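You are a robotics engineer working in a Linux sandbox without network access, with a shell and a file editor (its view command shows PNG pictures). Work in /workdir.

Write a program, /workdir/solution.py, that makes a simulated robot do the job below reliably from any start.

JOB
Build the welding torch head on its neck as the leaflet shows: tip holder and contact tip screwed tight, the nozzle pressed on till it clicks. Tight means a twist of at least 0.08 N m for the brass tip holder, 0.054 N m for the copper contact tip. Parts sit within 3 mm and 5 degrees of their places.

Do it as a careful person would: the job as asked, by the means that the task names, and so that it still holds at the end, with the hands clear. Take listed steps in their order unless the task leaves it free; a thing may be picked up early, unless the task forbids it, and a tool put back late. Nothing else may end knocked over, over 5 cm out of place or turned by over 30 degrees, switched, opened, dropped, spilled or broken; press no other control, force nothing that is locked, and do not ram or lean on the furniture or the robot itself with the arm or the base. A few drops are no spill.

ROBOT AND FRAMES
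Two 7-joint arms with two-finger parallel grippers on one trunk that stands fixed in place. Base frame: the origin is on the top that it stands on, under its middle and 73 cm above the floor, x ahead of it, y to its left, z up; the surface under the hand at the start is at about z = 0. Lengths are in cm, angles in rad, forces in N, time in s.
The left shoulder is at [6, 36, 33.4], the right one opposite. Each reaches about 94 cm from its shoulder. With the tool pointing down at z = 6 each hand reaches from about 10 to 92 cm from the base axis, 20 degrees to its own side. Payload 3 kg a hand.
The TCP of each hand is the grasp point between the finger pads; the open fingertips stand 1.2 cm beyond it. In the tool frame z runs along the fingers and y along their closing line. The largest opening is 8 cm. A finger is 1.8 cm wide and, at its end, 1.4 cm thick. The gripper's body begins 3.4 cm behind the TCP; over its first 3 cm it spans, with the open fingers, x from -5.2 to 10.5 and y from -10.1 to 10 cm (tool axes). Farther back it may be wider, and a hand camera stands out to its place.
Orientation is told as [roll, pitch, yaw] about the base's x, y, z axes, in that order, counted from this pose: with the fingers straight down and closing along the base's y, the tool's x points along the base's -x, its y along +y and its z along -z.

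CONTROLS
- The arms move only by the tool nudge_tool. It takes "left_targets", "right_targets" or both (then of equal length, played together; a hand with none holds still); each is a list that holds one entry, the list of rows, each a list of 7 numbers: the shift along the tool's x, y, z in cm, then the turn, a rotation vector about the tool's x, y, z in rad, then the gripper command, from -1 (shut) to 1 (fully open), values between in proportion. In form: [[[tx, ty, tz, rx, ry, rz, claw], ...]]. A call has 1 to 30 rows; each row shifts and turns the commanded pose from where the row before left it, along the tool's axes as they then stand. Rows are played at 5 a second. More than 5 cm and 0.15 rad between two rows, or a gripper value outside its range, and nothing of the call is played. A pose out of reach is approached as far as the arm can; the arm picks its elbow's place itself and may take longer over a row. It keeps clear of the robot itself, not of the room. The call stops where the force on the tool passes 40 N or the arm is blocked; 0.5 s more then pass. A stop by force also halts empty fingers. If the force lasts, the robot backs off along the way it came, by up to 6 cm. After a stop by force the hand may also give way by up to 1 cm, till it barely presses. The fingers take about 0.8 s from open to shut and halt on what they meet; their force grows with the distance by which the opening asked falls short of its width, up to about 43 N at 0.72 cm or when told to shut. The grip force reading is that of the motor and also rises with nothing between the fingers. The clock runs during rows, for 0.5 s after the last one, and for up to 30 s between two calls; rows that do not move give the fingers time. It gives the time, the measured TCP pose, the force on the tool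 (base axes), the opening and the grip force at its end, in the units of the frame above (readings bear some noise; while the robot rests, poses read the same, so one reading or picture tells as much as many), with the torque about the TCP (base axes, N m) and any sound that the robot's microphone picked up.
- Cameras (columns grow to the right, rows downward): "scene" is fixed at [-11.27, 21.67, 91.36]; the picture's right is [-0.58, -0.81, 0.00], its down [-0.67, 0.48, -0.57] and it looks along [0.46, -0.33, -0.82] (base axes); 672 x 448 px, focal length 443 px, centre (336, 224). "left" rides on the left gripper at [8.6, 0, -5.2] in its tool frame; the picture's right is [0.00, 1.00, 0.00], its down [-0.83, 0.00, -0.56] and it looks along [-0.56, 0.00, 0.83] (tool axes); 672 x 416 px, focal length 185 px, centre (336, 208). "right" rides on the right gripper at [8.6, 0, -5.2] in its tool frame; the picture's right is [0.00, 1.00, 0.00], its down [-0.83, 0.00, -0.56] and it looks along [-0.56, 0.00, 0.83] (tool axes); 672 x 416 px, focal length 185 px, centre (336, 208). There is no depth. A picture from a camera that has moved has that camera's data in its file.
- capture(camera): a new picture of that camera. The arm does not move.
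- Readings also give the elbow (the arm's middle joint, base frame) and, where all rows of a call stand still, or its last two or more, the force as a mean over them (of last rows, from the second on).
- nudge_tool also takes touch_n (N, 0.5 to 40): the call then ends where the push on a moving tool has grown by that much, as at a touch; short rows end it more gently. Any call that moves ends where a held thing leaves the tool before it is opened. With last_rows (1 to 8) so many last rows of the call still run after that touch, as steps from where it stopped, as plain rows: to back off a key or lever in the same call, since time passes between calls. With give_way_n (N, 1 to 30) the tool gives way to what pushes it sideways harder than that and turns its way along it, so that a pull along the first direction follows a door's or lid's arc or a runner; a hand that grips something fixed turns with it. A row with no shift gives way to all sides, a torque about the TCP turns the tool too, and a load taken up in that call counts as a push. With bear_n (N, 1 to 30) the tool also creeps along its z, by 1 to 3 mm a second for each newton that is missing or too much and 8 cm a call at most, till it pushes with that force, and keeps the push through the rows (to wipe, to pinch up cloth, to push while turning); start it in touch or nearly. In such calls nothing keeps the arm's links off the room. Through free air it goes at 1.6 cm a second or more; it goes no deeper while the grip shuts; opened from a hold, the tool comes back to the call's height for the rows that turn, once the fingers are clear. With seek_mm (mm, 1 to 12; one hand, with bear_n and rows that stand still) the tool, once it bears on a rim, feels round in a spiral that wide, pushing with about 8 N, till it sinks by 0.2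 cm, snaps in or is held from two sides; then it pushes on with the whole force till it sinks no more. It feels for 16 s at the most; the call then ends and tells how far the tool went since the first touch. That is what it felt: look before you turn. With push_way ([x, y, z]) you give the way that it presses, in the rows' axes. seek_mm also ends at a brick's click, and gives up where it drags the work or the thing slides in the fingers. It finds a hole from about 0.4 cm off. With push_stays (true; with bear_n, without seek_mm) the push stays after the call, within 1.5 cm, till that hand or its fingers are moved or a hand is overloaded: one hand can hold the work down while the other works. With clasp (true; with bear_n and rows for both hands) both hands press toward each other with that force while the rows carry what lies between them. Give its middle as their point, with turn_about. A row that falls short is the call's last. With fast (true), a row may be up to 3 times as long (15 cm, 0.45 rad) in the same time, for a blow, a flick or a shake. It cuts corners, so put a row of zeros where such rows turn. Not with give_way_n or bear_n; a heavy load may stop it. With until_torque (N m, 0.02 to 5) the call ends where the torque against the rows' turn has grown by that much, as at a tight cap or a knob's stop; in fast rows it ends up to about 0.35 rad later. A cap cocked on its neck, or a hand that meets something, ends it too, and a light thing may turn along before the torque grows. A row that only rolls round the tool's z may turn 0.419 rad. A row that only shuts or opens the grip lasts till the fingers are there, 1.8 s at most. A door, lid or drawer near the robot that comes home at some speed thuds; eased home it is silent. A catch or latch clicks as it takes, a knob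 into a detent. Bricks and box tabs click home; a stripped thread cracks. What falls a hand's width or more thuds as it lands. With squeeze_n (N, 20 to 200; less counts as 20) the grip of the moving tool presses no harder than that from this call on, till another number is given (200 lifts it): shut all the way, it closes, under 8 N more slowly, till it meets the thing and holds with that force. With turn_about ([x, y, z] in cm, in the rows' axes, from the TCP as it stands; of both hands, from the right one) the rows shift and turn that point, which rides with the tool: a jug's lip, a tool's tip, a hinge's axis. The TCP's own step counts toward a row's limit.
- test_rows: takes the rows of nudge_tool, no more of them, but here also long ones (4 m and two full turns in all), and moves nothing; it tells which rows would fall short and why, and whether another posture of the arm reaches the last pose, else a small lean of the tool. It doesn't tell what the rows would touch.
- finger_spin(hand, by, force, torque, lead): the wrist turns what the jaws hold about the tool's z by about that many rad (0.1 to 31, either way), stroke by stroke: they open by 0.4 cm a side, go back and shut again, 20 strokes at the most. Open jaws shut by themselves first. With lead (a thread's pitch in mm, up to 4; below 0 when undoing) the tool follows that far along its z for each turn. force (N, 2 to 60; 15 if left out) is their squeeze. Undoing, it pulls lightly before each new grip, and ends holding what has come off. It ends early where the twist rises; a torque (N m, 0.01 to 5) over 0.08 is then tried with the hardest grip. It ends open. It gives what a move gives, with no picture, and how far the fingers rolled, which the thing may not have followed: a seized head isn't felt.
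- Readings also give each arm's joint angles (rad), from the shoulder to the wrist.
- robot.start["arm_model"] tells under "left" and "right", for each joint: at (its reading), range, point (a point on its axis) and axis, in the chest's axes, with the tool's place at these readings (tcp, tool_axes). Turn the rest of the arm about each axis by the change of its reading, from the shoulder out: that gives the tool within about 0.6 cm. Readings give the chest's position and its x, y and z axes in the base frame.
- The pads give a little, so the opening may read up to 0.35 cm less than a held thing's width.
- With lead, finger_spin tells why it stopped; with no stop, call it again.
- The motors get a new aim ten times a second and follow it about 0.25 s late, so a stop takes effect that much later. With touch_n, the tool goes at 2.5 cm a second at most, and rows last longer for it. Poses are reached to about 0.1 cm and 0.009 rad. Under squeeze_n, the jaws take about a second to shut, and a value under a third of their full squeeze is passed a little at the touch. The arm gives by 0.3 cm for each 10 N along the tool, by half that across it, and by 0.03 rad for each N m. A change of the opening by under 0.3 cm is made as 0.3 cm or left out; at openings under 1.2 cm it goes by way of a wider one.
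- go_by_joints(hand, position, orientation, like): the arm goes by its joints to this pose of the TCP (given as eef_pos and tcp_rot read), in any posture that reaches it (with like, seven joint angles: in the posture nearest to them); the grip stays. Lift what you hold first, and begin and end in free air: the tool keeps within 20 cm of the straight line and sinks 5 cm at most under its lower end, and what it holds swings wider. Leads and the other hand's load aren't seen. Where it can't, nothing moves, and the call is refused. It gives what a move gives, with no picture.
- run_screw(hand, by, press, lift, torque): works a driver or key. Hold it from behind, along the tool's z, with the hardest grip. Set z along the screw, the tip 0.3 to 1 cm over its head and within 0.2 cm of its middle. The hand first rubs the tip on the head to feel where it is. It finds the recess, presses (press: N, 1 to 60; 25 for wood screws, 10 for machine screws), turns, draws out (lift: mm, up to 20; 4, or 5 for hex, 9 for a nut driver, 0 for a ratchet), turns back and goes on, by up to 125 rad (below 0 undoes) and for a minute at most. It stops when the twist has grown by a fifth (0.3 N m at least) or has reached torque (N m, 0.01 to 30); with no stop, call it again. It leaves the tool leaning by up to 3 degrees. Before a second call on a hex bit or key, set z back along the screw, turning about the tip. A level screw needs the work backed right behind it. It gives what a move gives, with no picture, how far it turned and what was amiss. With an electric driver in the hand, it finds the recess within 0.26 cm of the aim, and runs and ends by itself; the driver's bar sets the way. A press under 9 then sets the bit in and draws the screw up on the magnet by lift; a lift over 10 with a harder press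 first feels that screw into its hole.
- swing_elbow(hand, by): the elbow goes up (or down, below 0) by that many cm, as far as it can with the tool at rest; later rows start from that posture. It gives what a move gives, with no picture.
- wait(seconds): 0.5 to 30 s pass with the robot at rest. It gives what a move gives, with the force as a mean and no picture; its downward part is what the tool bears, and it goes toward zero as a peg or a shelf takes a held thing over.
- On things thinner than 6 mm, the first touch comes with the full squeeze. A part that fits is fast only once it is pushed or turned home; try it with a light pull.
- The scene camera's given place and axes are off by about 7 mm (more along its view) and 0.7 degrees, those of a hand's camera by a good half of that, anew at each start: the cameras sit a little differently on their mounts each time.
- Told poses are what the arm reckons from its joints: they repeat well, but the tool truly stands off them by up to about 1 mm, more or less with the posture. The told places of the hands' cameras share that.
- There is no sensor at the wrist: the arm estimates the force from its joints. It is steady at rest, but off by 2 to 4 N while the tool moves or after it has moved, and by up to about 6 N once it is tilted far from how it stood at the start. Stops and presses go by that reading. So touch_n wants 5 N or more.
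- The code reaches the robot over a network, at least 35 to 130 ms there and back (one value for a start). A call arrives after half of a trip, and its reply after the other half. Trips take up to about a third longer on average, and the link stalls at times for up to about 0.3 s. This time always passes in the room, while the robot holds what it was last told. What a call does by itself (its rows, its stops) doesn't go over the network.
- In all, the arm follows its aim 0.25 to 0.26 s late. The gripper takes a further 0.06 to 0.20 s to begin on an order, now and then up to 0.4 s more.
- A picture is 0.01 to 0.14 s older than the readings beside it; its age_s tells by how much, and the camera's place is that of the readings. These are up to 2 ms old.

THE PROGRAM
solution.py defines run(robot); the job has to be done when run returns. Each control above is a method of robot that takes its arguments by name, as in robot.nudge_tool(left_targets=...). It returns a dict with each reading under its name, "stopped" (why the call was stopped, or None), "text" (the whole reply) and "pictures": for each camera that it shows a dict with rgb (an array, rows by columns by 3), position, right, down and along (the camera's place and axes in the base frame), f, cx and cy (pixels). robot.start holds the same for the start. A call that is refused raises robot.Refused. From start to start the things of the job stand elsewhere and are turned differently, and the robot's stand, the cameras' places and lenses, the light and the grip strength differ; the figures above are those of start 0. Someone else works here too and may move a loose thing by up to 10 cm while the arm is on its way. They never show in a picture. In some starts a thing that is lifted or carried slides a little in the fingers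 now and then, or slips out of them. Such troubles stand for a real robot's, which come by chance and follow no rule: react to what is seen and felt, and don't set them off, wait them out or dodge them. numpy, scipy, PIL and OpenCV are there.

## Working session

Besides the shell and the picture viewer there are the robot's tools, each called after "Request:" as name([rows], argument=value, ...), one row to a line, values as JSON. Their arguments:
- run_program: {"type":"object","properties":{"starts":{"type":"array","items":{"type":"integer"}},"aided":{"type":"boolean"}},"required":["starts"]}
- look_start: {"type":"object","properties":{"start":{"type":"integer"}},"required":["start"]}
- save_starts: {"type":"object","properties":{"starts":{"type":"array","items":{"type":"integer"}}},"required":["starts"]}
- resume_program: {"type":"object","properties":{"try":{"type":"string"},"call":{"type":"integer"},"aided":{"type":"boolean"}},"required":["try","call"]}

Start 0 reads:
t: 0.0
left_eef_pos: [63.67, 5.19, 30.28]
left_tcp_rot: [0.0, 0.0, 0.0]
left_wrist_force: [0.0, 0.0, 0.0]
left_ft_torque: [0.0, 0.0, 0.0]
left_opening: 8.0
left_finger_force: 0.1
left_joint angles: [0.408, 0.346, 0.094, 1.679, -0.035, 1.119, 0.513]
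left_elbow: [22.61, 28.0, 60.29]
right_eef_pos: [50.48, -46.52, 31.6]
right_tcp_rot: [-0.002, 0.0, 0.002]
right_wrist_force: [0.0, 0.0, 0.0]
right_ft_torque: [0.0, 0.0, 0.0]
right_opening: 8.0
right_finger_force: 0.1
right_joint angles: [-0.241, -0.253, 0.009, 2.393, 0.002, 1.0, -0.236]
right_elbow: [6.09, -36.01, 66.11]
chest position: [-0.01, 0.01, 33.4]
chest axes: [[1.0, -0.0002, 0.0], [0.0002, 1.0, 0.0], [0.0, 0.0, 1.0]]
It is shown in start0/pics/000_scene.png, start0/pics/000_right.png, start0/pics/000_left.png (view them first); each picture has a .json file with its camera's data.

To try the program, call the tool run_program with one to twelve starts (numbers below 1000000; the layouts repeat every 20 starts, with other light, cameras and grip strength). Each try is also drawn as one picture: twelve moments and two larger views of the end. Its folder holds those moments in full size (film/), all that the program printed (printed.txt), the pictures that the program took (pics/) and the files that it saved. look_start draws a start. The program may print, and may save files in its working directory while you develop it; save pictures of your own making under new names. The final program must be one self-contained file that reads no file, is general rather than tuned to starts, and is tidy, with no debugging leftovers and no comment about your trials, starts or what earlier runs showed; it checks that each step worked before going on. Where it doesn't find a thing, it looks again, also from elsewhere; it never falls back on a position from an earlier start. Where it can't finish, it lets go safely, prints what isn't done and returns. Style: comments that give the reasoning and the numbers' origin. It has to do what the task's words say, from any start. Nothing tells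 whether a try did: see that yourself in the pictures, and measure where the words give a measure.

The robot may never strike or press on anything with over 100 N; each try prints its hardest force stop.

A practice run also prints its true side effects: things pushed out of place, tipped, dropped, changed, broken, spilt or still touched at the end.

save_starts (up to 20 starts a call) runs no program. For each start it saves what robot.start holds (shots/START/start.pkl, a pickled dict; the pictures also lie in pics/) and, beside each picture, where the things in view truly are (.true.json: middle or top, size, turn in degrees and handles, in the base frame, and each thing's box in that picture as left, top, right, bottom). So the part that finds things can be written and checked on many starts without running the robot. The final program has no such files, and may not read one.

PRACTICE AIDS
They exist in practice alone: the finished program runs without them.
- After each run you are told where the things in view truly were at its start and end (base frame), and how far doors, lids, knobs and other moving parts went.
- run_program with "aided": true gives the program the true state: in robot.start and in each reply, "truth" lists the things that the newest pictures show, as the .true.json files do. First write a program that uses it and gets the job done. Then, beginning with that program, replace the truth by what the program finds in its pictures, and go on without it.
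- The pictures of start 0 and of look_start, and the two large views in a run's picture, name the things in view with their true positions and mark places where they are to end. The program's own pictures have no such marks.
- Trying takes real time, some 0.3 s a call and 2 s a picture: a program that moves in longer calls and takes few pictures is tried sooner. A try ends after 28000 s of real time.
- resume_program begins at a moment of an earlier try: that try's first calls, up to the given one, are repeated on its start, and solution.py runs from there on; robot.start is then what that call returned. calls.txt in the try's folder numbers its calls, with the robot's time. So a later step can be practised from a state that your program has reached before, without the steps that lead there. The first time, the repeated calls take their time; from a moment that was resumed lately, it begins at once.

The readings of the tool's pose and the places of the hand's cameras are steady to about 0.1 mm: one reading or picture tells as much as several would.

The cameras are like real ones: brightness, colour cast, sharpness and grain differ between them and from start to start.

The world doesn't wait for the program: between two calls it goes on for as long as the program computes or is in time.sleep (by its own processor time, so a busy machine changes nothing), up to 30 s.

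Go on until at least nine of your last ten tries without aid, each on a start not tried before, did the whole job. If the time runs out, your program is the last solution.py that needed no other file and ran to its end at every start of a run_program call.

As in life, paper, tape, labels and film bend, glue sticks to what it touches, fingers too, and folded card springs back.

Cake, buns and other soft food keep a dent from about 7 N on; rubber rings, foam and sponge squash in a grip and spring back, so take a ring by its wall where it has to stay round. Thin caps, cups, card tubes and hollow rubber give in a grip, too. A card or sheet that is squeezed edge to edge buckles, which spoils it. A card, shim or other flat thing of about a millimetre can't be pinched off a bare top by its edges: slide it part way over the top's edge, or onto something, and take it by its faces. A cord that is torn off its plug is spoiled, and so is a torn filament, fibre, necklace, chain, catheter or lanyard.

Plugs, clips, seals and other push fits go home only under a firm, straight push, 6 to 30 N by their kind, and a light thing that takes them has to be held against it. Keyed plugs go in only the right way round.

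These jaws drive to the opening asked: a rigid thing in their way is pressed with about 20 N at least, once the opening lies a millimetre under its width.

```bash
cd /workdir; ls -laR . | head -50; cat start0/pics/*.json; nproc; free -g; python3 -V
```

```text
.:
total 16
drwxr-xr-x  4 agent agent 4096 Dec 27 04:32 .
drwxr-xr-x 22 root  root  4096 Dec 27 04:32 ..
drwxr-xr-x  2 agent agent 4096 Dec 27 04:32 pics
drwxr-xr-x  3 agent agent 4096 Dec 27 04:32 start0

./pics:
total 8
drwxr-xr-x 2 agent agent 4096 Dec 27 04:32 .
drwxr-xr-x 4 agent agent 4096 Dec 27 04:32 ..

./start0:
total 12
drwxr-xr-x 3 agent agent 4096 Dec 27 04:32 .
drwxr-xr-x 4 agent agent 4096 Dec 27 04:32 ..
drwxr-xr-x 2 agent agent 4096 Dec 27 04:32 pics

./start0/pics:
total 1256
drwxr-xr-x 2 agent agent   4096 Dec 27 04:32 .
drwxr-xr-x 3 agent agent   4096 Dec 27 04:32 ..
-rw-r--r-- 1 agent agent    191 Jan  1  1970 000_left.json
-rw-r--r-- 1 agent agent 430233 Jan  1  1970 000_left.png
-rw-r--r-- 1 agent agent    193 Jan  1  1970 000_right.json
-rw-r--r-- 1 agent agent 403168 Jan  1  1970 000_right.png
-rw-r--r-- 1 agent agent    194 Jan  1  1970 000_scene.json
-rw-r--r-- 1 agent agent 424187 Jan  1  1970 000_scene.png
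{"position": [54.88, 5.24, 35.44], "right": [-0.0006, 1.0, 0.0002], "down": [0.8274, 0.0005, 0.5616], "along": [0.5616, 0.0005, -0.8274], "f": 185.2, "cx": 336.0, "cy": 208.0, "age_s": 0.049}{"position": [41.75, -46.57, 36.83], "right": [-0.0026, 1.0, -0.0013], "down": [0.8268, 0.0028, 0.5624], "along": [0.5624, 0.0003, -0.8269], "f": 185.2, "cx": 336.0, "cy": 208.0, "age_s": 0.04}{"position": [-11.27, 21.67, 91.36], "right": [-0.5832, -0.8123, 0.0], "down": [-0.67, 0.481, -0.5655], "along": [0.4593, -0.3298, -0.8248], "f": 442.6, "cx": 336.0, "cy": 224.0, "age_s": 0.048}2
               total        used        free      shared  buff/cache   available
Mem:               3           0           3           0           0           3
Swap:              0           0           0
Python 3.13.15
```

View /workdir/start0/pics/000_scene.png

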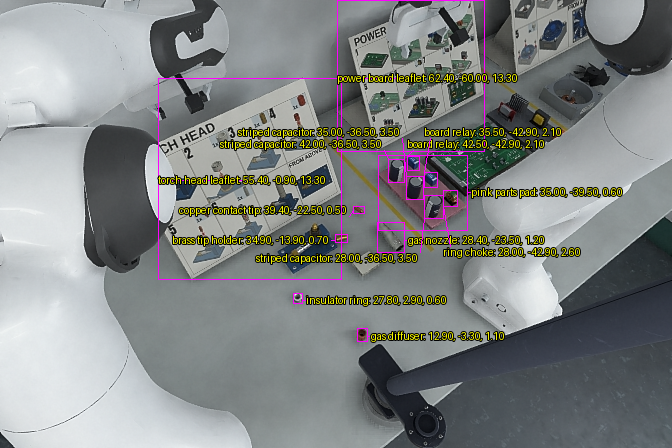

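View /workdir/start0/pics/000_left.png

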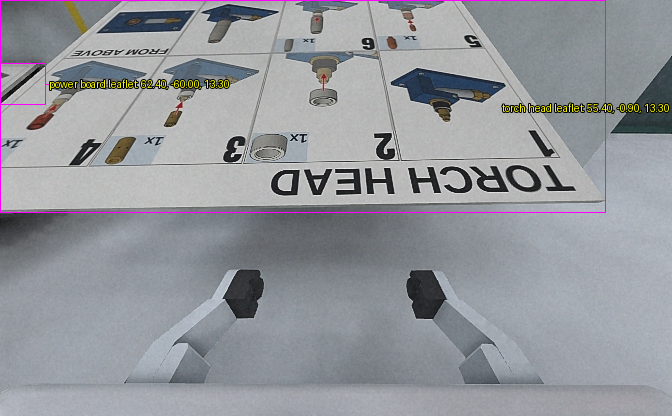

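View /workdir/start0/pics/000_right.png

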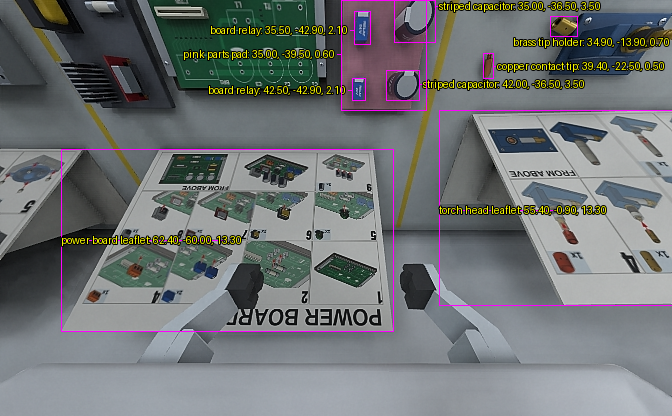

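Request:
save_starts(starts=[0,1,2,3,4,5,6,7,8,9,10,11,12,13,14,15,16,17,18,19])

```text
shots/0: start.pkl, pics/000_scene.true.json, pics/000_right.true.json, pics/000_left.true.json
shots/1: start.pkl, pics/000_scene.true.json, pics/000_right.true.json, pics/000_left.true.json
shots/2: start.pkl, pics/000_scene.true.json, pics/000_right.true.json, pics/000_left.true.json
shots/3: start.pkl, pics/000_scene.true.json, pics/000_right.true.json, pics/000_left.true.json
shots/4: start.pkl, pics/000_scene.true.json, pics/000_right.true.json, pics/000_left.true.json
shots/5: start.pkl, pics/000_scene.true.json, pics/000_right.true.json, pics/000_left.true.json
shots/6: start.pkl, pics/000_scene.true.json, pics/000_right.true.json, pics/000_left.true.json
shots/7: start.pkl, pics/000_scene.true.json, pics/000_right.true.json, pics/000_left.true.json
shots/8: start.pkl, pics/000_scene.true.json, pics/000_right.true.json, pics/000_left.true.json
shots/9: start.pkl, pics/000_scene.true.json, pics/000_right.true.json, pics/000_left.true.json
shots/10: start.pkl, pics/000_scene.true.json, pics/000_right.true.json, pics/000_left.true.json
shots/11: start.pkl, pics/000_scene.true.json, pics/000_right.true.json, pics/000_left.true.json
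shots/12: start.pkl, pics/000_scene.true.json, pics/000_right.true.json, pics/000_left.true.json
shots/13: start.pkl, pics/000_scene.true.json, pics/000_right.true.json, pics/000_left.true.json
shots/14: start.pkl, pics/000_scene.true.json, pics/000_right.true.json, pics/000_left.true.json
shots/15: start.pkl, pics/000_scene.true.json, pics/000_right.true.json, pics/000_left.true.json
shots/16: start.pkl, pics/000_scene.true.json, pics/000_right.true.json, pics/000_left.true.json
shots/17: start.pkl, pics/000_scene.true.json, pics/000_right.true.json, pics/000_left.true.json
shots/18: start.pkl, pics/000_scene.true.json, pics/000_right.true.json, pics/000_left.true.json
shots/19: start.pkl, pics/000_scene.true.json, pics/000_right.true.json, pics/000_left.true.json
```

Request:
look_start(start=1)

```text
t: 0.0
left_eef_pos: [52.24, 21.44, 38.18]
left_tcp_rot: [0.0, 0.0, 0.0]
left_wrist_force: [0.0, 0.0, 0.0]
left_ft_torque: [0.0, 0.0, 0.0]
left_opening: 8.0
left_finger_force: 0.1
left_joint angles: [0.171, -0.225, 0.124, 2.189, 0.03, 1.176, 0.281]
left_elbow: [6.71, 34.8, 66.0]
right_eef_pos: [54.37, -16.81, 30.26]
right_tcp_rot: [0.0, -0.001, 0.0]
right_wrist_force: [0.0, 0.0, 0.0]
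right_ft_torque: [0.0, 0.0, 0.0]
right_opening: 8.0
right_finger_force: 0.1
right_joint angles: [0.278, -0.049, 0.099, 2.208, 0.005, 0.983, 0.374]
right_elbow: [12.19, -33.41, 65.41]
chest position: [0.01, -0.01, 33.4]
chest axes: [[1.0, -0.0002, 0.0], [0.0002, 1.0, 0.0], [0.0, 0.0, 1.0]]
pictures: runs/002_start1/pics/000_scene.png, runs/002_start1/pics/000_right.png, runs/002_start1/pics/000_left.png
```

```bash
cd /workdir; ls shots/0 shots/0/pics; cat shots/0/pics/000_scene.true.json; echo; python3 -c "
import pickle
d=pickle.load(open('shots/0/start.pkl','rb'))
for k,v in d.items():
    if k=='pictures':
        for c,p in v.items(): print(c,{a:(b if a!='rgb' else b.shape) for a,b in p.items()})
    else: print(k,v)
"; pip list 2>/dev/null
```

```text
shots/0:
pics
start.pkl

shots/0/pics:
000_left.json
000_left.png
000_left.true.json
000_right.json
000_right.png
000_right.true.json
000_scene.json
000_scene.png
000_scene.true.json
{"time_s": 0.0, "things": [{"name": "insulator ring", "centre": [27.8, 2.9, 0.6], "size": [2.0, 1.9, 1.2], "yaw": -118.0, "tilt": 0, "foot_top_z": [0.0, 1.2], "box": [293, 293, 302, 303]}, {"name": "gas diffuser", "centre": [12.9, -3.3, 1.1], "size": [2.0, 1.9, 2.2], "yaw": -131.0, "tilt": 0, "foot_top_z": [0.0, 2.2], "box": [357, 328, 367, 341]}, {"name": "brass tip holder", "centre": [34.9, -13.9, 0.7], "size": [1.4, 1.4, 2.6], "yaw": 74.0, "tilt": 90, "foot_top_z": [0.0, 1.4], "box": [335, 234, 347, 242]}, {"name": "copper contact tip", "centre": [39.4, -22.5, 0.5], "size": [1.0, 1.0, 3.1], "yaw": 16.0, "tilt": 90, "foot_top_z": [0.0, 1.0], "box": [353, 206, 364, 213]}, {"name": "gas nozzle", "centre": [28.4, -23.5, 1.2], "size": [2.5, 2.4, 7.8], "yaw": 87.0, "tilt": 90, "foot_top_z": [0.0, 2.4], "box": [377, 222, 404, 252]}, {"name":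 "torch head leaflet", "centre": [55.4, -0.9, 13.3], "size": [42.0, 19.3, 26.5], "yaw": -89.0, "tilt": 0, "foot_top_z": [0.0, 26.5], "box": [158, 78, 341, 279]}, {"name": "power board leaflet", "centre": [62.4, -60.0, 13.3], "size": [42.0, 19.3, 26.5], "yaw": -90.0, "tilt": 0, "foot_top_z": [0.0, 26.5], "box": [337, 0, 484, 151]}, {"name": "board relay", "centre": [42.5, -42.9, 2.1], "size": [2.9, 1.6, 2.7], "yaw": 0.0, "tilt": 0, "foot_top_z": [0.7, 3.4], "box": [407, 156, 419, 170]}, {"name": "striped capacitor", "centre": [42.0, -36.5, 3.5], "size": [3.5, 3.5, 5.5], "yaw": -90.0, "tilt": 0, "foot_top_z": [0.7, 6.2], "box": [388, 159, 404, 182]}, {"name": "board relay", "centre": [35.5, -42.9, 2.1], "size": [2.9, 1.6, 2.7], "yaw": 0.0, "tilt": 0, "foot_top_z": [0.7, 3.4], "box": [424, 172, 437, 187]}, {"name": "striped capacitor", "centre": [35.0, -36.5, 3.5], "size": [3.5, 3.5, 5.5], "yaw": 0.0, "tilt": 0, "foot_top_z": [0.7, 6.2], "box": [406, 176, 423, 199]}, {"name": "pink parts pad", "centre": [35.0, -39.5, 0.6], "size": [12.0, 21.0, 1.2], "yaw": -90.0, "tilt": 0, "foot_top_z": [0.0, 1.2], "box": [378, 155, 467, 230]}, {"name": "ring choke", "centre": [28.0, -42.9, 2.6], "size": [3.2, 1.8, 3.8], "yaw": 0.0, "tilt": 0, "foot_top_z": [0.7, 4.5], "box": [443, 190, 457, 206]}, {"name": "striped capacitor", "centre": [28.0, -36.5, 3.5], "size": [3.5, 3.5, 5.5], "yaw": 180.0, "tilt": 0, "foot_top_z": [0.7, 6.2], "box": [424, 195, 443, 218]}]}
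stopped None
text t: 0.0
left_eef_pos: [63.67, 5.19, 30.28]
left_tcp_rot: [0.0, 0.0, 0.0]
left_wrist_force: [0.0, 0.0, 0.0]
left_ft_torque: [0.0, 0.0, 0.0]
left_opening: 8.0
left_finger_force: 0.1
left_joint angles: [0.408, 0.346, 0.094, 1.679, -0.035, 1.119, 0.513]
left_elbow: [22.61, 28.0, 60.29]
right_eef_pos: [50.48, -46.52, 31.6]
right_tcp_rot: [-0.002, 0.0, 0.002]
right_wrist_force: [0.0, 0.0, 0.0]
right_ft_torque: [0.0, 0.0, 0.0]
right_opening: 8.0
right_finger_force: 0.1
right_joint angles: [-0.241, -0.253, 0.009, 2.393, 0.002, 1.0, -0.236]
right_elbow: [6.09, -36.01, 66.11]
chest position: [-0.01, 0.01, 33.4]
chest axes: [[1.0, -0.0002, 0.0], [0.0002, 1.0, 0.0], [0.0, 0.0, 1.0]]
t 0.0
left_eef_pos [63.67, 5.19, 30.28]
left_tcp_rot [0.0, 0.0, 0.0]
left_wrist_force [0.0, 0.0, 0.0]
left_ft_torque [0.0, 0.0, 0.0]
left_opening 8.0
left_finger_force 0.1
left_joint angles [0.408, 0.346, 0.094, 1.679, -0.035, 1.119, 0.513]
left_elbow [22.61, 28.0, 60.29]
right_eef_pos [50.48, -46.52, 31.6]
right_tcp_rot [-0.002, 0.0, 0.002]
right_wrist_force [0.0, 0.0, 0.0]
right_ft_torque [0.0, 0.0, 0.0]
right_opening 8.0
right_finger_force 0.1
right_joint angles [-0.241, -0.253, 0.009, 2.393, 0.002, 1.0, -0.236]
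right_elbow [6.09, -36.01, 66.11]
chest position [-0.01, 0.01, 33.4]
chest axes [[1.0, -0.0002, 0.0], [0.0002, 1.0, 0.0], [0.0, 0.0, 1.0]]
scene {'position': array([-11.27,  21.67,  91.36]), 'right': array([-0.5832, -0.8123,  0.    ]), 'down': array([-0.67  ,  0.481 , -0.5655]), 'along': array([ 0.4593, -0.3298, -0.8248]), 'f': 442.6, 'cx': 336.0, 'cy': 224.0, 'age_s': 0.048, 'rgb': (448, 672, 3)}
right {'position': array([ 41.75, -46.57,  36.83]), 'right': array([-0.0026,  1.    , -0.0013]), 'down': array([0.8268, 0.0028, 0.5624]), 'along': array([ 5.624e-01,  3.000e-04, -8.269e-01]), 'f': 185.2, 'cx': 336.0, 'cy': 208.0, 'age_s': 0.04, 'rgb': (416, 672, 3)}
left {'position': array([54.88,  5.24, 35.44]), 'right': array([-6.e-04,  1.e+00,  2.e-04]), 'down': array([8.274e-01, 5.000e-04, 5.616e-01]), 'along': array([ 5.616e-01,  5.000e-04, -8.274e-01]), 'f': 185.2, 'cx': 336.0, 'cy': 208.0, 'age_s': 0.049, 'rgb': (416, 672, 3)}
arm_model {'left': {'at': [0.40823, 0.34592, 0.09442, 1.67883, -0.03526, 1.11893, 0.51278], 'range': [[-2.86234, 2.86234], [-1.72788, 1.72788], [-2.86234, 2.86234], [0.10472, 3.03687], [-2.86234, 2.86234], [-0.57596, 3.12414], [-3.64774, 2.07694]], 'point': [[6.0, 36.0, 0.0], [6.0, 36.0, 0.0], [15.83, 31.75, 29.73], [22.62, 27.96, 26.95], [56.0, 9.51, 17.58], [56.0, 9.51, 17.58], [63.66, 5.2, 6.87]], 'axis': [[0.0, 0.0, -1.0], [0.397, 0.9178, 0.0], [-0.3112, 0.1346, -0.9408], [0.4766, 0.8785, -0.032], [-0.7838, 0.4411, 0.4371], [0.4903, 0.8715, -0.0003], [0.0006, 0.0, 1.0]], 'slides': [False, False, False, False, False, False, False], 'tcp': [63.66, 5.2, -3.13], 'tool_axes': [[-1.0, -0.0003, 0.0006], [-0.0003, 1.0, 0.0], [-0.0006, 0.0, -1.0]]}, 'right': {'at': [-0.24033, -0.25237, 0.0082, 2.39285, 0.0014, 1.00042, -0.23492], 'range': [[-2.86234, 2.86234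], [-1.72788, 1.72788], [-2.86234, 2.86234], [0.10472, 3.03687], [-2.86234, 2.86234], [-0.57596, 3.12414], [-3.64774, 2.07694]], 'point': [[6.0, -36.0, 0.0], [6.0, -36.0, 0.0], [-1.67, -34.12, 30.6], [6.11, -35.96, 32.66], [41.9, -44.46, 18.9], [41.9, -44.46, 18.9], [50.47, -46.5, 8.2]], 'axis': [[0.0, 0.0, 1.0], [0.2381, 0.9712, 0.0], [-0.2426, 0.0595, 0.9683], [0.2303, 0.9731, -0.0021], [0.8192, -0.195, -0.5394], [0.231, 0.973, -0.0009], [0.0005, -0.0011, -1.0]], 'slides': [False, False, False, False, False, False, False], 'tcp': [50.47, -46.51, -1.8], 'tool_axes': [[-1.0, -0.0019, -0.0005], [-0.0019, 1.0, -0.0011], [0.0005, -0.0011, -1.0]]}}
```

View /workdir/runs/002_start1/pics/000_scene.png

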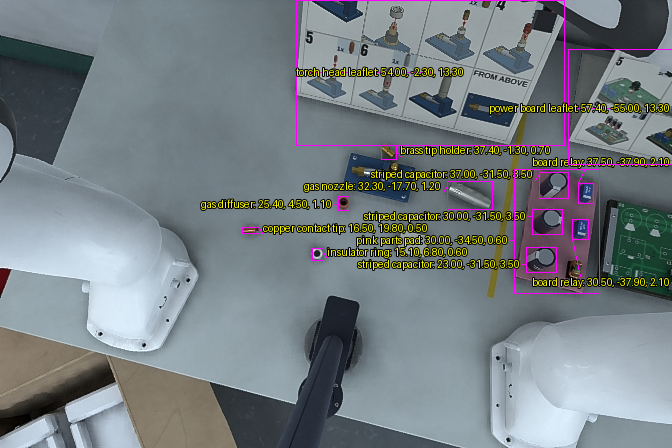

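View /workdir/runs/002_start1/pics/000_right.png

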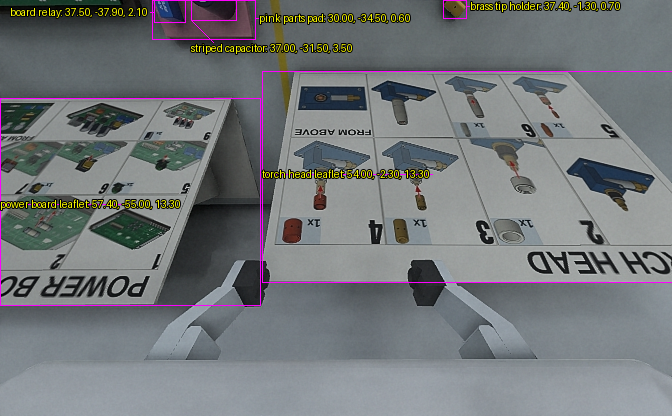

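```bash
cd /workdir; python3 -c "
import json,pickle,glob
for s in range(20):
    th={}
    for c in ['scene','left','right']:
        for t in json.load(open(f'shots/{s}/pics/000_{c}.true.json'))['things']:
            th[(t['name'],tuple(t['centre']))]=t
    d=pickle.load(open(f'shots/{s}/start.pkl','rb'))
    print(s,'cam',d['pictures']['scene']['position'],d['pictures']['scene']['f'],d['pictures']['left']['f'],d['pictures']['right']['f'],'L',d['left_eef_pos'],'R',d['right_eef_pos'])
    oth=set()
    for (n,_),t in th.items():
        if n in ['insulator ring','gas diffuser','brass tip holder','copper contact tip','gas nozzle','torch head leaflet'] or 'torch' in n or 'neck' in n:
            print('    ',n,t['centre'],t['size'],t['yaw'],t['tilt'])
        else: oth.add(n)
    print('     ',oth)
"
python3 -c "
from PIL import Image
for k in range(0,20,4):
    M=Image.new('RGB',(672*2,448*2))
    for i in range(4):
        M.paste(Image.open(f'shots/{k+i}/pics/000_scene.png'),(672*(i%2),448*(i//2)))
    M.save(f'pics/m{k}.png')
"
```

```text
0 cam [-11.27  21.67  91.36] 442.6 185.2 185.2 L [63.67, 5.19, 30.28] R [50.48, -46.52, 31.6]
     insulator ring [27.8, 2.9, 0.6] [2.0, 1.9, 1.2] -118.0 0
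     gas diffuser [12.9, -3.3, 1.1] [2.0, 1.9, 2.2] -131.0 0
     brass tip holder [34.9, -13.9, 0.7] [1.4, 1.4, 2.6] 74.0 90
     copper contact tip [39.4, -22.5, 0.5] [1.0, 1.0, 3.1] 16.0 90
     gas nozzle [28.4, -23.5, 1.2] [2.5, 2.4, 7.8] 87.0 90
     torch head leaflet [55.4, -0.9, 13.3] [42.0, 19.3, 26.5] -89.0 0
      {'power board leaflet', 'board relay', 'striped capacitor', 'ring choke', 'pink parts pad'}
1 cam [ -2.64  -1.59 101.73] 565.9 185.2 185.2 L [52.24, 21.44, 38.18] R [54.37, -16.81, 30.26]
     insulator ring [15.1, 6.8, 0.6] [2.0, 1.9, 1.2] -6.0 0
     gas diffuser [25.4, 4.5, 1.1] [2.0, 1.9, 2.2] -72.0 0
     brass tip holder [37.4, -1.3, 0.7] [1.4, 1.4, 2.6] 62.0 90
     copper contact tip [16.5, 19.8, 0.5] [1.0, 1.0, 3.1] 110.0 90
     gas nozzle [32.3, -17.7, 1.2] [2.5, 2.4, 7.8] -12.0 90
     torch head leaflet [54.0, -2.3, 13.3] [42.0, 19.3, 26.5] -90.0 0
      {'power board leaflet', 'pink parts pad', 'striped capacitor', 'board relay'}
2 cam [ 10.73   7.81 101.58] 615.4 185.2 185.2 L [48.15, 28.23, 37.21] R [64.02, -27.08, 28.85]
     insulator ring [30.5, 1.2, 0.6] [2.0, 1.9, 1.2] -146.0 0
     gas diffuser [42.2, -4.6, 1.1] [2.0, 1.9, 2.2] 65.0 0
     brass tip holder [41.3, 8.7, 0.7] [1.4, 1.4, 2.6] -170.0 90
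     copper contact tip [36.4, 4.9, 0.5] [1.0, 1.0, 3.1] 145.0 90
     gas nozzle [23.5, 2.0, 1.2] [2.5, 2.4, 7.8] 180.0 90
     torch head leaflet [60.4, 2.8, 13.3] [42.0, 19.3, 26.5] -87.0 0
      {'power board leaflet', 'pink parts pad', 'striped capacitor', 'board relay'}
3 cam [ 0.71 14.86 93.3 ] 507.8 185.2 185.2 L [52.98, 23.62, 30.23] R [57.3, -14.51, 27.83]
     insulator ring [35.2, -5.9, 0.6] [2.0, 1.9, 1.2] 22.0 0
     gas diffuser [27.0, -7.7, 1.1] [2.0, 1.9, 2.2] 127.0 0
     brass tip holder [35.0, 24.9, 0.7] [1.4, 1.4, 2.6] -82.0 90
     copper contact tip [44.6, 4.2, 0.5] [1.0, 1.0, 3.1] 16.0 90
     gas nozzle [19.5, -5.5, 1.2] [2.5, 2.4, 7.8] -11.0 90
     torch head leaflet [60.0, 8.1, 13.3] [42.0, 19.3, 26.5] -84.0 0
      {'power board leaflet', 'contact tip rack', 'board relay', 'striped capacitor', 'ring choke', 'pink parts pad'}
4 cam [ -8.39   2.15 103.13] 475.5 185.2 185.2 L [57.05, 34.04, 29.29] R [60.04, -5.91, 31.84]
     insulator ring [11.8, 14.5, 0.6] [2.0, 1.9, 1.2] -139.0 0
     gas diffuser [23.8, 23.0, 1.1] [2.0, 1.9, 2.2] -76.0 0
     brass tip holder [20.2, -21.3, 0.7] [1.4, 1.4, 2.6] -152.0 90
     copper contact tip [40.9, 5.7, 0.5] [1.0, 1.0, 3.1] 39.0 90
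     gas nozzle [34.7, 15.1, 1.2] [2.5, 2.4, 7.8] -48.0 90
     torch head leaflet [56.0, 1.5, 13.3] [42.0, 19.3, 26.5] -90.0 0
      {'striped capacitor'}
5 cam [ 1.75  8.18 99.49] 489.0 185.2 185.2 L [37.36, 56.31, 32.61] R [55.79, 6.13, 28.44]
     insulator ring [18.1, 2.1, 0.6] [2.0, 1.9, 1.2] 102.0 0
     gas diffuser [31.3, 34.5, 1.1] [2.0, 1.9, 2.2] -42.0 0
     brass tip holder [24.6, 20.3, 0.7] [1.4, 1.4, 2.6] -61.0 90
     copper contact tip [29.6, 16.7, 0.5] [1.0, 1.0, 3.1] 170.0 90
     gas nozzle [18.6, 10.3, 1.2] [2.5, 2.4, 7.8] 1.0 90
     torch head leaflet [53.4, 20.9, 13.3] [42.0, 19.3, 26.5] -92.0 0
      {'contact tip rack', 'pink parts pad', 'striped capacitor', 'board relay'}
6 cam [  1.43  -7.69 101.89] 564.4 185.2 185.2 L [48.42, 27.33, 31.19] R [60.23, -18.41, 32.24]
     insulator ring [18.1, -2.2, 0.6] [2.0, 1.9, 1.2] 22.0 0
     gas diffuser [27.9, -10.0, 1.1] [2.0, 1.9, 2.2] 56.0 0
     brass tip holder [24.9, 7.8, 0.7] [1.4, 1.4, 2.6] -111.0 90
     copper contact tip [24.3, 2.1, 0.5] [1.0, 1.0, 3.1] -138.0 90
     gas nozzle [14.2, 7.3, 1.2] [2.5, 2.4, 7.8] -34.0 90
     torch head leaflet [52.9, 5.3, 13.3] [42.0, 19.3, 26.5] -86.0 0
      {'power board leaflet', 'striped capacitor', 'board relay'}
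7 cam [  2.33 -26.    98.9 ] 533.9 185.2 185.2 L [54.26, 13.87, 29.95] R [57.72, -37.89, 30.08]
     insulator ring [26.9, -8.0, 0.6] [2.0, 1.9, 1.2] -40.0 0
     gas diffuser [25.9, -13.6, 1.1] [2.0, 1.9, 2.2] -10.0 0
     brass tip holder [24.9, 5.7, 0.7] [1.4, 1.4, 2.6] -171.0 90
     copper contact tip [40.1, -9.3, 0.5] [1.0, 1.0, 3.1] 135.0 90
     gas nozzle [32.9, 10.6, 1.2] [2.5, 2.4, 7.8] 45.0 90
     torch head leaflet [57.5, -8.5, 13.3] [42.0, 19.3, 26.5] -91.0 0
      {'power board leaflet', 'pink parts pad'}
8 cam [ 0.69 -9.44 99.42] 541.4 185.2 185.2 L [62.63, -0.46, 31.51] R [45.54, -51.65, 34.38]
     insulator ring [36.9, -5.9, 0.6] [2.0, 1.9, 1.2] -106.0 0
     gas diffuser [29.0, -22.3, 1.1] [2.0, 1.9, 2.2] 38.0 0
     brass tip holder [33.2, -14.2, 0.7] [1.4, 1.4, 2.6] 9.0 90
     copper contact tip [20.8, -24.9, 0.5] [1.0, 1.0, 3.1] 144.0 90
     gas nozzle [13.2, 1.7, 1.2] [2.5, 2.4, 7.8] 147.0 90
     torch head leaflet [53.0, 1.5, 13.3] [42.0, 19.3, 26.5] -93.0 0
      {'power board leaflet', 'board relay', 'striped capacitor', 'ring choke', 'pink parts pad'}
9 cam [-7.77 19.49 84.83] 568.2 185.2 185.2 L [47.92, 7.59, 37.56] R [49.42, -45.48, 28.64]
     insulator ring [37.8, -5.6, 0.6] [2.0, 1.9, 1.2] -157.0 0
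     gas diffuser [30.3, -15.3, 1.1] [2.0, 1.9, 2.2] 36.0 0
     brass tip holder [35.6, -15.8, 0.7] [1.4, 1.4, 2.6] 11.0 90
     copper contact tip [27.7, -11.1, 0.9] [1.0, 1.0, 3.1] 177.0 114
     gas nozzle [22.6, 0.0, 1.2] [2.5, 2.4, 7.8] -77.0 90
     torch head leaflet [54.3, -5.9, 13.3] [42.0, 19.3, 26.5] -93.0 0
      {'power board leaflet', 'board relay', 'striped capacitor', 'ring choke', 'pink parts pad'}
10 cam [ 6.21 14.64 97.22] 615.4 185.2 185.2 L [41.92, 37.12, 34.86] R [58.11, -1.68, 32.27]
     insulator ring [34.7, 23.9, 0.6] [2.0, 1.9, 1.2] 117.0 0
     gas diffuser [25.8, -3.8, 1.1] [2.0, 1.9, 2.2] -11.0 0
     brass tip holder [24.4, 22.4, 0.7] [1.4, 1.4, 2.6] -123.0 90
     copper contact tip [40.7, 1.9, 0.5] [1.0, 1.0, 3.1] -86.0 90
     gas nozzle [13.8, 19.3, 1.2] [2.5, 2.4, 7.8] 30.0 90
     torch head leaflet [57.8, 14.4, 13.3] [42.0, 19.3, 26.5] -99.0 0
      {'pink parts pad', 'striped capacitor', 'board relay'}
11 cam [ -3.3    2.19 106.97] 498.6 185.2 185.2 L [53.82, 38.22, 36.07] R [55.42, -14.56, 31.89]
     insulator ring [12.5, 6.6, 0.6] [2.0, 1.9, 1.2] 67.0 0
     gas diffuser [37.0, -9.6, 1.1] [2.0, 1.9, 2.2] -136.0 0
     brass tip holder [42.4, 11.4, 0.7] [1.4, 1.4, 2.6] 169.0 90
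     copper contact tip [32.5, 21.0, 0.5] [1.0, 1.0, 3.1] -84.0 90
     gas nozzle [21.1, 6.8, 1.2] [2.5, 2.4, 7.8] 135.0 90
     torch head leaflet [58.7, -6.0, 13.3] [42.0, 19.3, 26.5] -92.0 0
      {'power board leaflet', 'contact tip rack', 'board relay', 'striped capacitor', 'ring choke', 'pink parts pad'}
12 cam [ -2.6    0.77 100.96] 437.7 185.2 185.2 L [57.97, 25.41, 35.29] R [63.21, -21.45, 37.51]
     insulator ring [37.2, 12.8, 0.6] [2.0, 1.9, 1.2] 124.0 0
     gas diffuser [32.3, -10.4, 1.1] [2.0, 1.9, 2.2] -24.0 0
     brass tip holder [23.7, 6.5, 0.7] [1.4, 1.4, 2.6] 41.0 90
     gas nozzle [20.9, 0.0, 1.2] [2.5, 2.4, 7.8] 118.0 90
     torch head leaflet [52.9, 2.2, 13.3] [42.0, 19.3, 26.5] -96.0 0
      {'striped capacitor'}
13 cam [15.56 70.05 78.55] 615.4 185.2 185.2 L [50.2, 28.67, 32.51] R [57.11, -22.26, 35.66]
     insulator ring [29.7, 11.8, 0.6] [2.0, 1.9, 1.2] 169.0 0
     gas diffuser [20.8, 12.1, 1.1] [2.0, 1.9, 2.2] -102.0 0
     brass tip holder [24.9, 4.1, 0.7] [1.4, 1.4, 2.6] -175.0 90
     copper contact tip [18.8, -13.0, 0.5] [1.0, 1.0, 3.1] 82.0 90
     gas nozzle [34.5, -4.6, 1.2] [2.5, 2.4, 7.8] -118.0 90
     torch head leaflet [54.4, 15.5, 13.3] [42.0, 19.3, 26.5] -98.0 0
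      {'power board leaflet', 'pink parts pad', 'striped capacitor', 'board relay'}
14 cam [  9.72 -69.77  66.77] 615.4 185.2 185.2 L [58.39, 26.4, 27.68] R [59.78, -23.89, 29.66]
     insulator ring [19.0, -8.4, 0.6] [2.0, 1.9, 1.2] 4.0 0
     gas diffuser [31.3, -1.7, 1.1] [2.0, 1.9, 2.2] -77.0 0
     brass tip holder [43.1, 11.7, 0.7] [1.4, 1.4, 2.6] 159.0 90
     copper contact tip [29.1, -14.4, 0.5] [1.0, 1.0, 3.1] -144.0 90
     gas nozzle [23.4, 6.1, 1.2] [2.5, 2.4, 7.8] -34.0 90
     torch head leaflet [59.1, 5.5, 13.3] [42.0, 19.3, 26.5] -89.0 0
      {'power board leaflet', 'pink parts pad', 'striped capacitor', 'board relay'}
15 cam [  3.34 -69.17  74.81] 588.0 185.2 185.2 L [64.53, 26.78, 37.01] R [60.24, -28.39, 32.75]
     insulator ring [23.2, 10.5, 0.6] [2.0, 1.9, 1.2] -83.0 0
     gas diffuser [41.9, 8.8, 1.1] [2.0, 1.9, 2.2] 106.0 0
     brass tip holder [25.4, -8.3, 0.7] [1.4, 1.4, 2.6] 74.0 90
     copper contact tip [20.4, -9.1, 0.5] [1.0, 1.0, 3.1] -127.0 90
     gas nozzle [45.2, -13.7, 1.2] [2.5, 2.4, 7.8] -62.0 90
     torch head leaflet [61.5, -3.9, 13.3] [42.0, 19.3, 26.5] -89.0 0
      {'power board leaflet', 'pink parts pad', 'striped capacitor', 'board relay'}
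16 cam [ 9.79 -6.51 97.68] 615.4 185.2 185.2 L [50.57, 23.38, 34.94] R [51.6, -23.15, 32.48]
     insulator ring [33.3, 12.8, 0.6] [2.0, 1.9, 1.2] -171.0 0
     gas diffuser [43.2, -7.1, 1.1] [2.0, 1.9, 2.2] 24.0 0
     brass tip holder [43.5, -13.4, 0.7] [1.4, 1.4, 2.6] 93.0 90
     copper contact tip [28.8, 5.9, 0.5] [1.0, 1.0, 3.1] -26.0 90
     gas nozzle [21.7, 3.0, 1.2] [2.5, 2.4, 7.8] -86.0 90
     torch head leaflet [58.2, 3.8, 13.3] [42.0, 19.3, 26.5] -91.0 0
      {'power board leaflet', 'contact tip rack', 'board relay', 'striped capacitor', 'ring choke', 'pink parts pad'}
17 cam [-4.07 25.84 95.85] 534.7 185.2 185.2 L [49.14, 35.11, 37.39] R [54.34, -10.15, 31.97]
     insulator ring [22.0, 6.4, 0.6] [2.0, 1.9, 1.2] 18.0 0
     gas diffuser [43.9, -1.4, 1.1] [2.0, 1.9, 2.2] 178.0 0
     brass tip holder [27.8, 24.8, 0.7] [1.4, 1.4, 2.6] 175.0 90
     copper contact tip [27.5, 8.9, 0.5] [1.0, 1.0, 3.1] 120.0 90
     gas nozzle [16.0, -8.3, 1.2] [2.5, 2.4, 7.8] 75.0 90
     torch head leaflet [61.1, 3.4, 13.3] [42.0, 19.3, 26.5] -87.0 0
      {'power board leaflet', 'contact tip rack', 'board relay', 'striped capacitor', 'ring choke', 'pink parts pad'}
18 cam [ -9.24 -24.92  82.86] 591.1 185.2 185.2 L [49.6, 45.35, 30.69] R [58.96, -9.23, 28.82]
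     insulator ring [38.5, 13.7, 0.6] [2.0, 1.9, 1.2] -2.0 0
     gas diffuser [39.4, 20.6, 1.1] [2.0, 1.9, 2.2] 148.0 0
     brass tip holder [34.9, -4.4, 0.7] [1.4, 1.4, 2.6] -113.0 90
     copper contact tip [26.9, 7.1, 0.5] [1.0, 1.0, 3.1] 22.0 90
     gas nozzle [18.0, 7.7, 1.2] [2.5, 2.4, 7.8] 167.0 90
     torch head leaflet [58.2, -3.6, 13.3] [42.0, 19.3, 26.5] -91.0 0
      {'contact tip rack', 'pink parts pad', 'striped capacitor', 'board relay'}
19 cam [ 0.68  9.95 95.68] 615.4 185.2 185.2 L [42.71, 36.21, 33.51] R [52.3, 4.24, 32.03]
     insulator ring [21.7, 35.7, 0.6] [2.0, 1.9, 1.2] 90.0 0
     gas diffuser [30.9, 13.8, 1.1] [2.0, 1.9, 2.2] 46.0 0
     brass tip holder [31.6, 6.8, 0.7] [1.4, 1.4, 2.6] -180.0 90
     copper contact tip [38.8, -3.2, 0.5] [1.0, 1.0, 3.1] 119.0 90
     gas nozzle [12.9, 5.8, 1.2] [2.5, 2.4, 7.8] 30.0 90
     torch head leaflet [58.7, 17.1, 13.3] [42.0, 19.3, 26.5] -95.0 0
      {'contact tip rack', 'pink parts pad', 'striped capacitor', 'board relay'}
```

View /workdir/pics/m0.png

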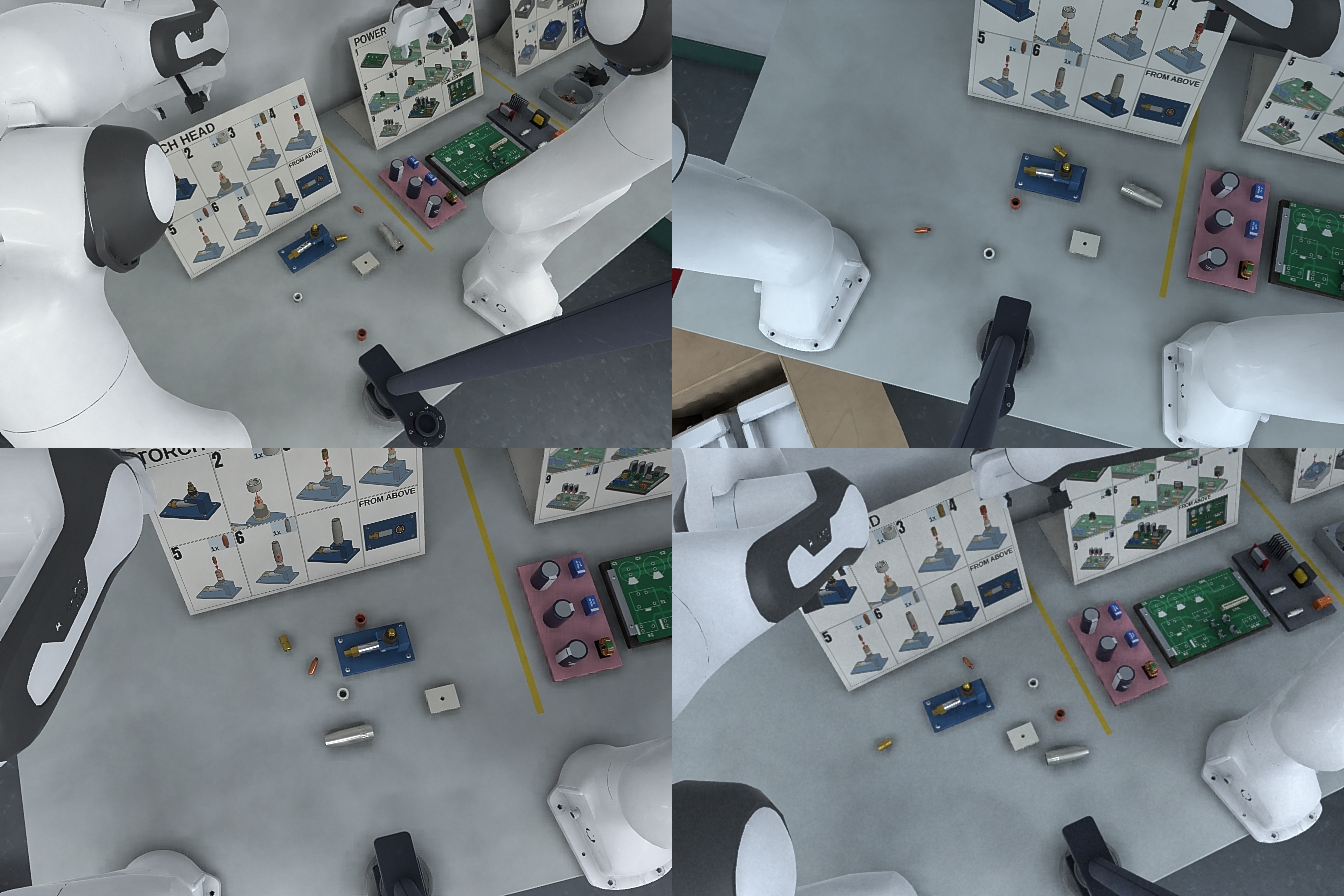

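```bash
cd /workdir; python3 -c "
import json
for s in range(20):
    for c in ['scene','left','right']:
        for t in json.load(open(f'shots/{s}/pics/000_{c}.true.json'))['things']:
            if 'rack' in t['name']: print(s,t)
"
python3 -c "
from PIL import Image
M=Image.new('RGB',(504*4,336*4))
for i in range(16):
    M.paste(Image.open(f'shots/{4+i}/pics/000_scene.png').resize((504,336),Image.LANCZOS),(504*(i%4),336*(i//4)))
M.save(f'pics/mall.png')
"
```

```text
3 {'name': 'contact tip rack', 'centre': [26.0, 0.5, 0.6], 'size': [5.0, 4.0, 1.2], 'yaw': -90.0, 'tilt': 0, 'foot_top_z': [0.0, 1.2], 'box': [335, 274, 367, 304]}
3 {'name': 'contact tip rack', 'centre': [26.0, 0.5, 0.6], 'size': [5.0, 4.0, 1.2], 'yaw': -90.0, 'tilt': 0, 'foot_top_z': [0.0, 1.2]}
3 {'name': 'contact tip rack', 'centre': [26.0, 0.5, 0.6], 'size': [5.0, 4.0, 1.2], 'yaw': -90.0, 'tilt': 0, 'foot_top_z': [0.0, 1.2]}
5 {'name': 'contact tip rack', 'centre': [26.0, 5.5, 0.6], 'size': [5.0, 4.0, 1.2], 'yaw': -90.0, 'tilt': 0, 'foot_top_z': [0.0, 1.2], 'box': [378, 205, 407, 231]}
5 {'name': 'contact tip rack', 'centre': [26.0, 5.5, 0.6], 'size': [5.0, 4.0, 1.2], 'yaw': -90.0, 'tilt': 0, 'foot_top_z': [0.0, 1.2], 'box': [0, 45, 45, 78]}
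5 {'name': 'contact tip rack', 'centre': [26.0, 5.5, 0.6], 'size': [5.0, 4.0, 1.2], 'yaw': -90.0, 'tilt': 0, 'foot_top_z': [0.0, 1.2]}
11 {'name': 'contact tip rack', 'centre': [26.0, -4.5, 0.6], 'size': [5.0, 4.0, 1.2], 'yaw': -90.0, 'tilt': 0, 'foot_top_z': [0.0, 1.2], 'box': [340, 182, 364, 202]}
11 {'name': 'contact tip rack', 'centre': [26.0, -4.5, 0.6], 'size': [5.0, 4.0, 1.2], 'yaw': -90.0, 'tilt': 0, 'foot_top_z': [0.0, 1.2]}
11 {'name': 'contact tip rack', 'centre': [26.0, -4.5, 0.6], 'size': [5.0, 4.0, 1.2], 'yaw': -90.0, 'tilt': 0, 'foot_top_z': [0.0, 1.2]}
16 {'name': 'contact tip rack', 'centre': [26.0, -4.5, 0.6], 'size': [5.0, 4.0, 1.2], 'yaw': -90.0, 'tilt': 0, 'foot_top_z': [0.0, 1.2], 'box': [337, 276, 376, 313]}
16 {'name': 'contact tip rack', 'centre': [26.0, -4.5, 0.6], 'size': [5.0, 4.0, 1.2], 'yaw': -90.0, 'tilt': 0, 'foot_top_z': [0.0, 1.2]}
16 {'name': 'contact tip rack', 'centre': [26.0, -4.5, 0.6], 'size': [5.0, 4.0, 1.2], 'yaw': -90.0, 'tilt': 0, 'foot_top_z': [0.0, 1.2]}
17 {'name': 'contact tip rack', 'centre': [26.0, 0.5, 0.6], 'size': [5.0, 4.0, 1.2], 'yaw': -90.0, 'tilt': 0, 'foot_top_z': [0.0, 1.2], 'box': [345, 267, 379, 299]}
17 {'name': 'contact tip rack', 'centre': [26.0, 0.5, 0.6], 'size': [5.0, 4.0, 1.2], 'yaw': -90.0, 'tilt': 0, 'foot_top_z': [0.0, 1.2]}
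17 {'name': 'contact tip rack', 'centre': [26.0, 0.5, 0.6], 'size': [5.0, 4.0, 1.2], 'yaw': -90.0, 'tilt': 0, 'foot_top_z': [0.0, 1.2]}
18 {'name': 'contact tip rack', 'centre': [26.0, -4.5, 0.6], 'size': [5.0, 4.0, 1.2], 'yaw': -90.0, 'tilt': 0, 'foot_top_z': [0.0, 1.2], 'box': [342, 377, 385, 420]}
18 {'name': 'contact tip rack', 'centre': [26.0, -4.5, 0.6], 'size': [5.0, 4.0, 1.2], 'yaw': -90.0, 'tilt': 0, 'foot_top_z': [0.0, 1.2]}
18 {'name': 'contact tip rack', 'centre': [26.0, -4.5, 0.6], 'size': [5.0, 4.0, 1.2], 'yaw': -90.0, 'tilt': 0, 'foot_top_z': [0.0, 1.2]}
19 {'name': 'contact tip rack', 'centre': [26.0, 5.5, 0.6], 'size': [5.0, 4.0, 1.2], 'yaw': -90.0, 'tilt': 0, 'foot_top_z': [0.0, 1.2], 'box': [388, 277, 424, 308]}
19 {'name': 'contact tip rack', 'centre': [26.0, 5.5, 0.6], 'size': [5.0, 4.0, 1.2], 'yaw': -90.0, 'tilt': 0, 'foot_top_z': [0.0, 1.2], 'box': [92, 0, 147, 28]}
19 {'name': 'contact tip rack', 'centre': [26.0, 5.5, 0.6], 'size': [5.0, 4.0, 1.2], 'yaw': -90.0, 'tilt': 0, 'foot_top_z': [0.0, 1.2]}
```

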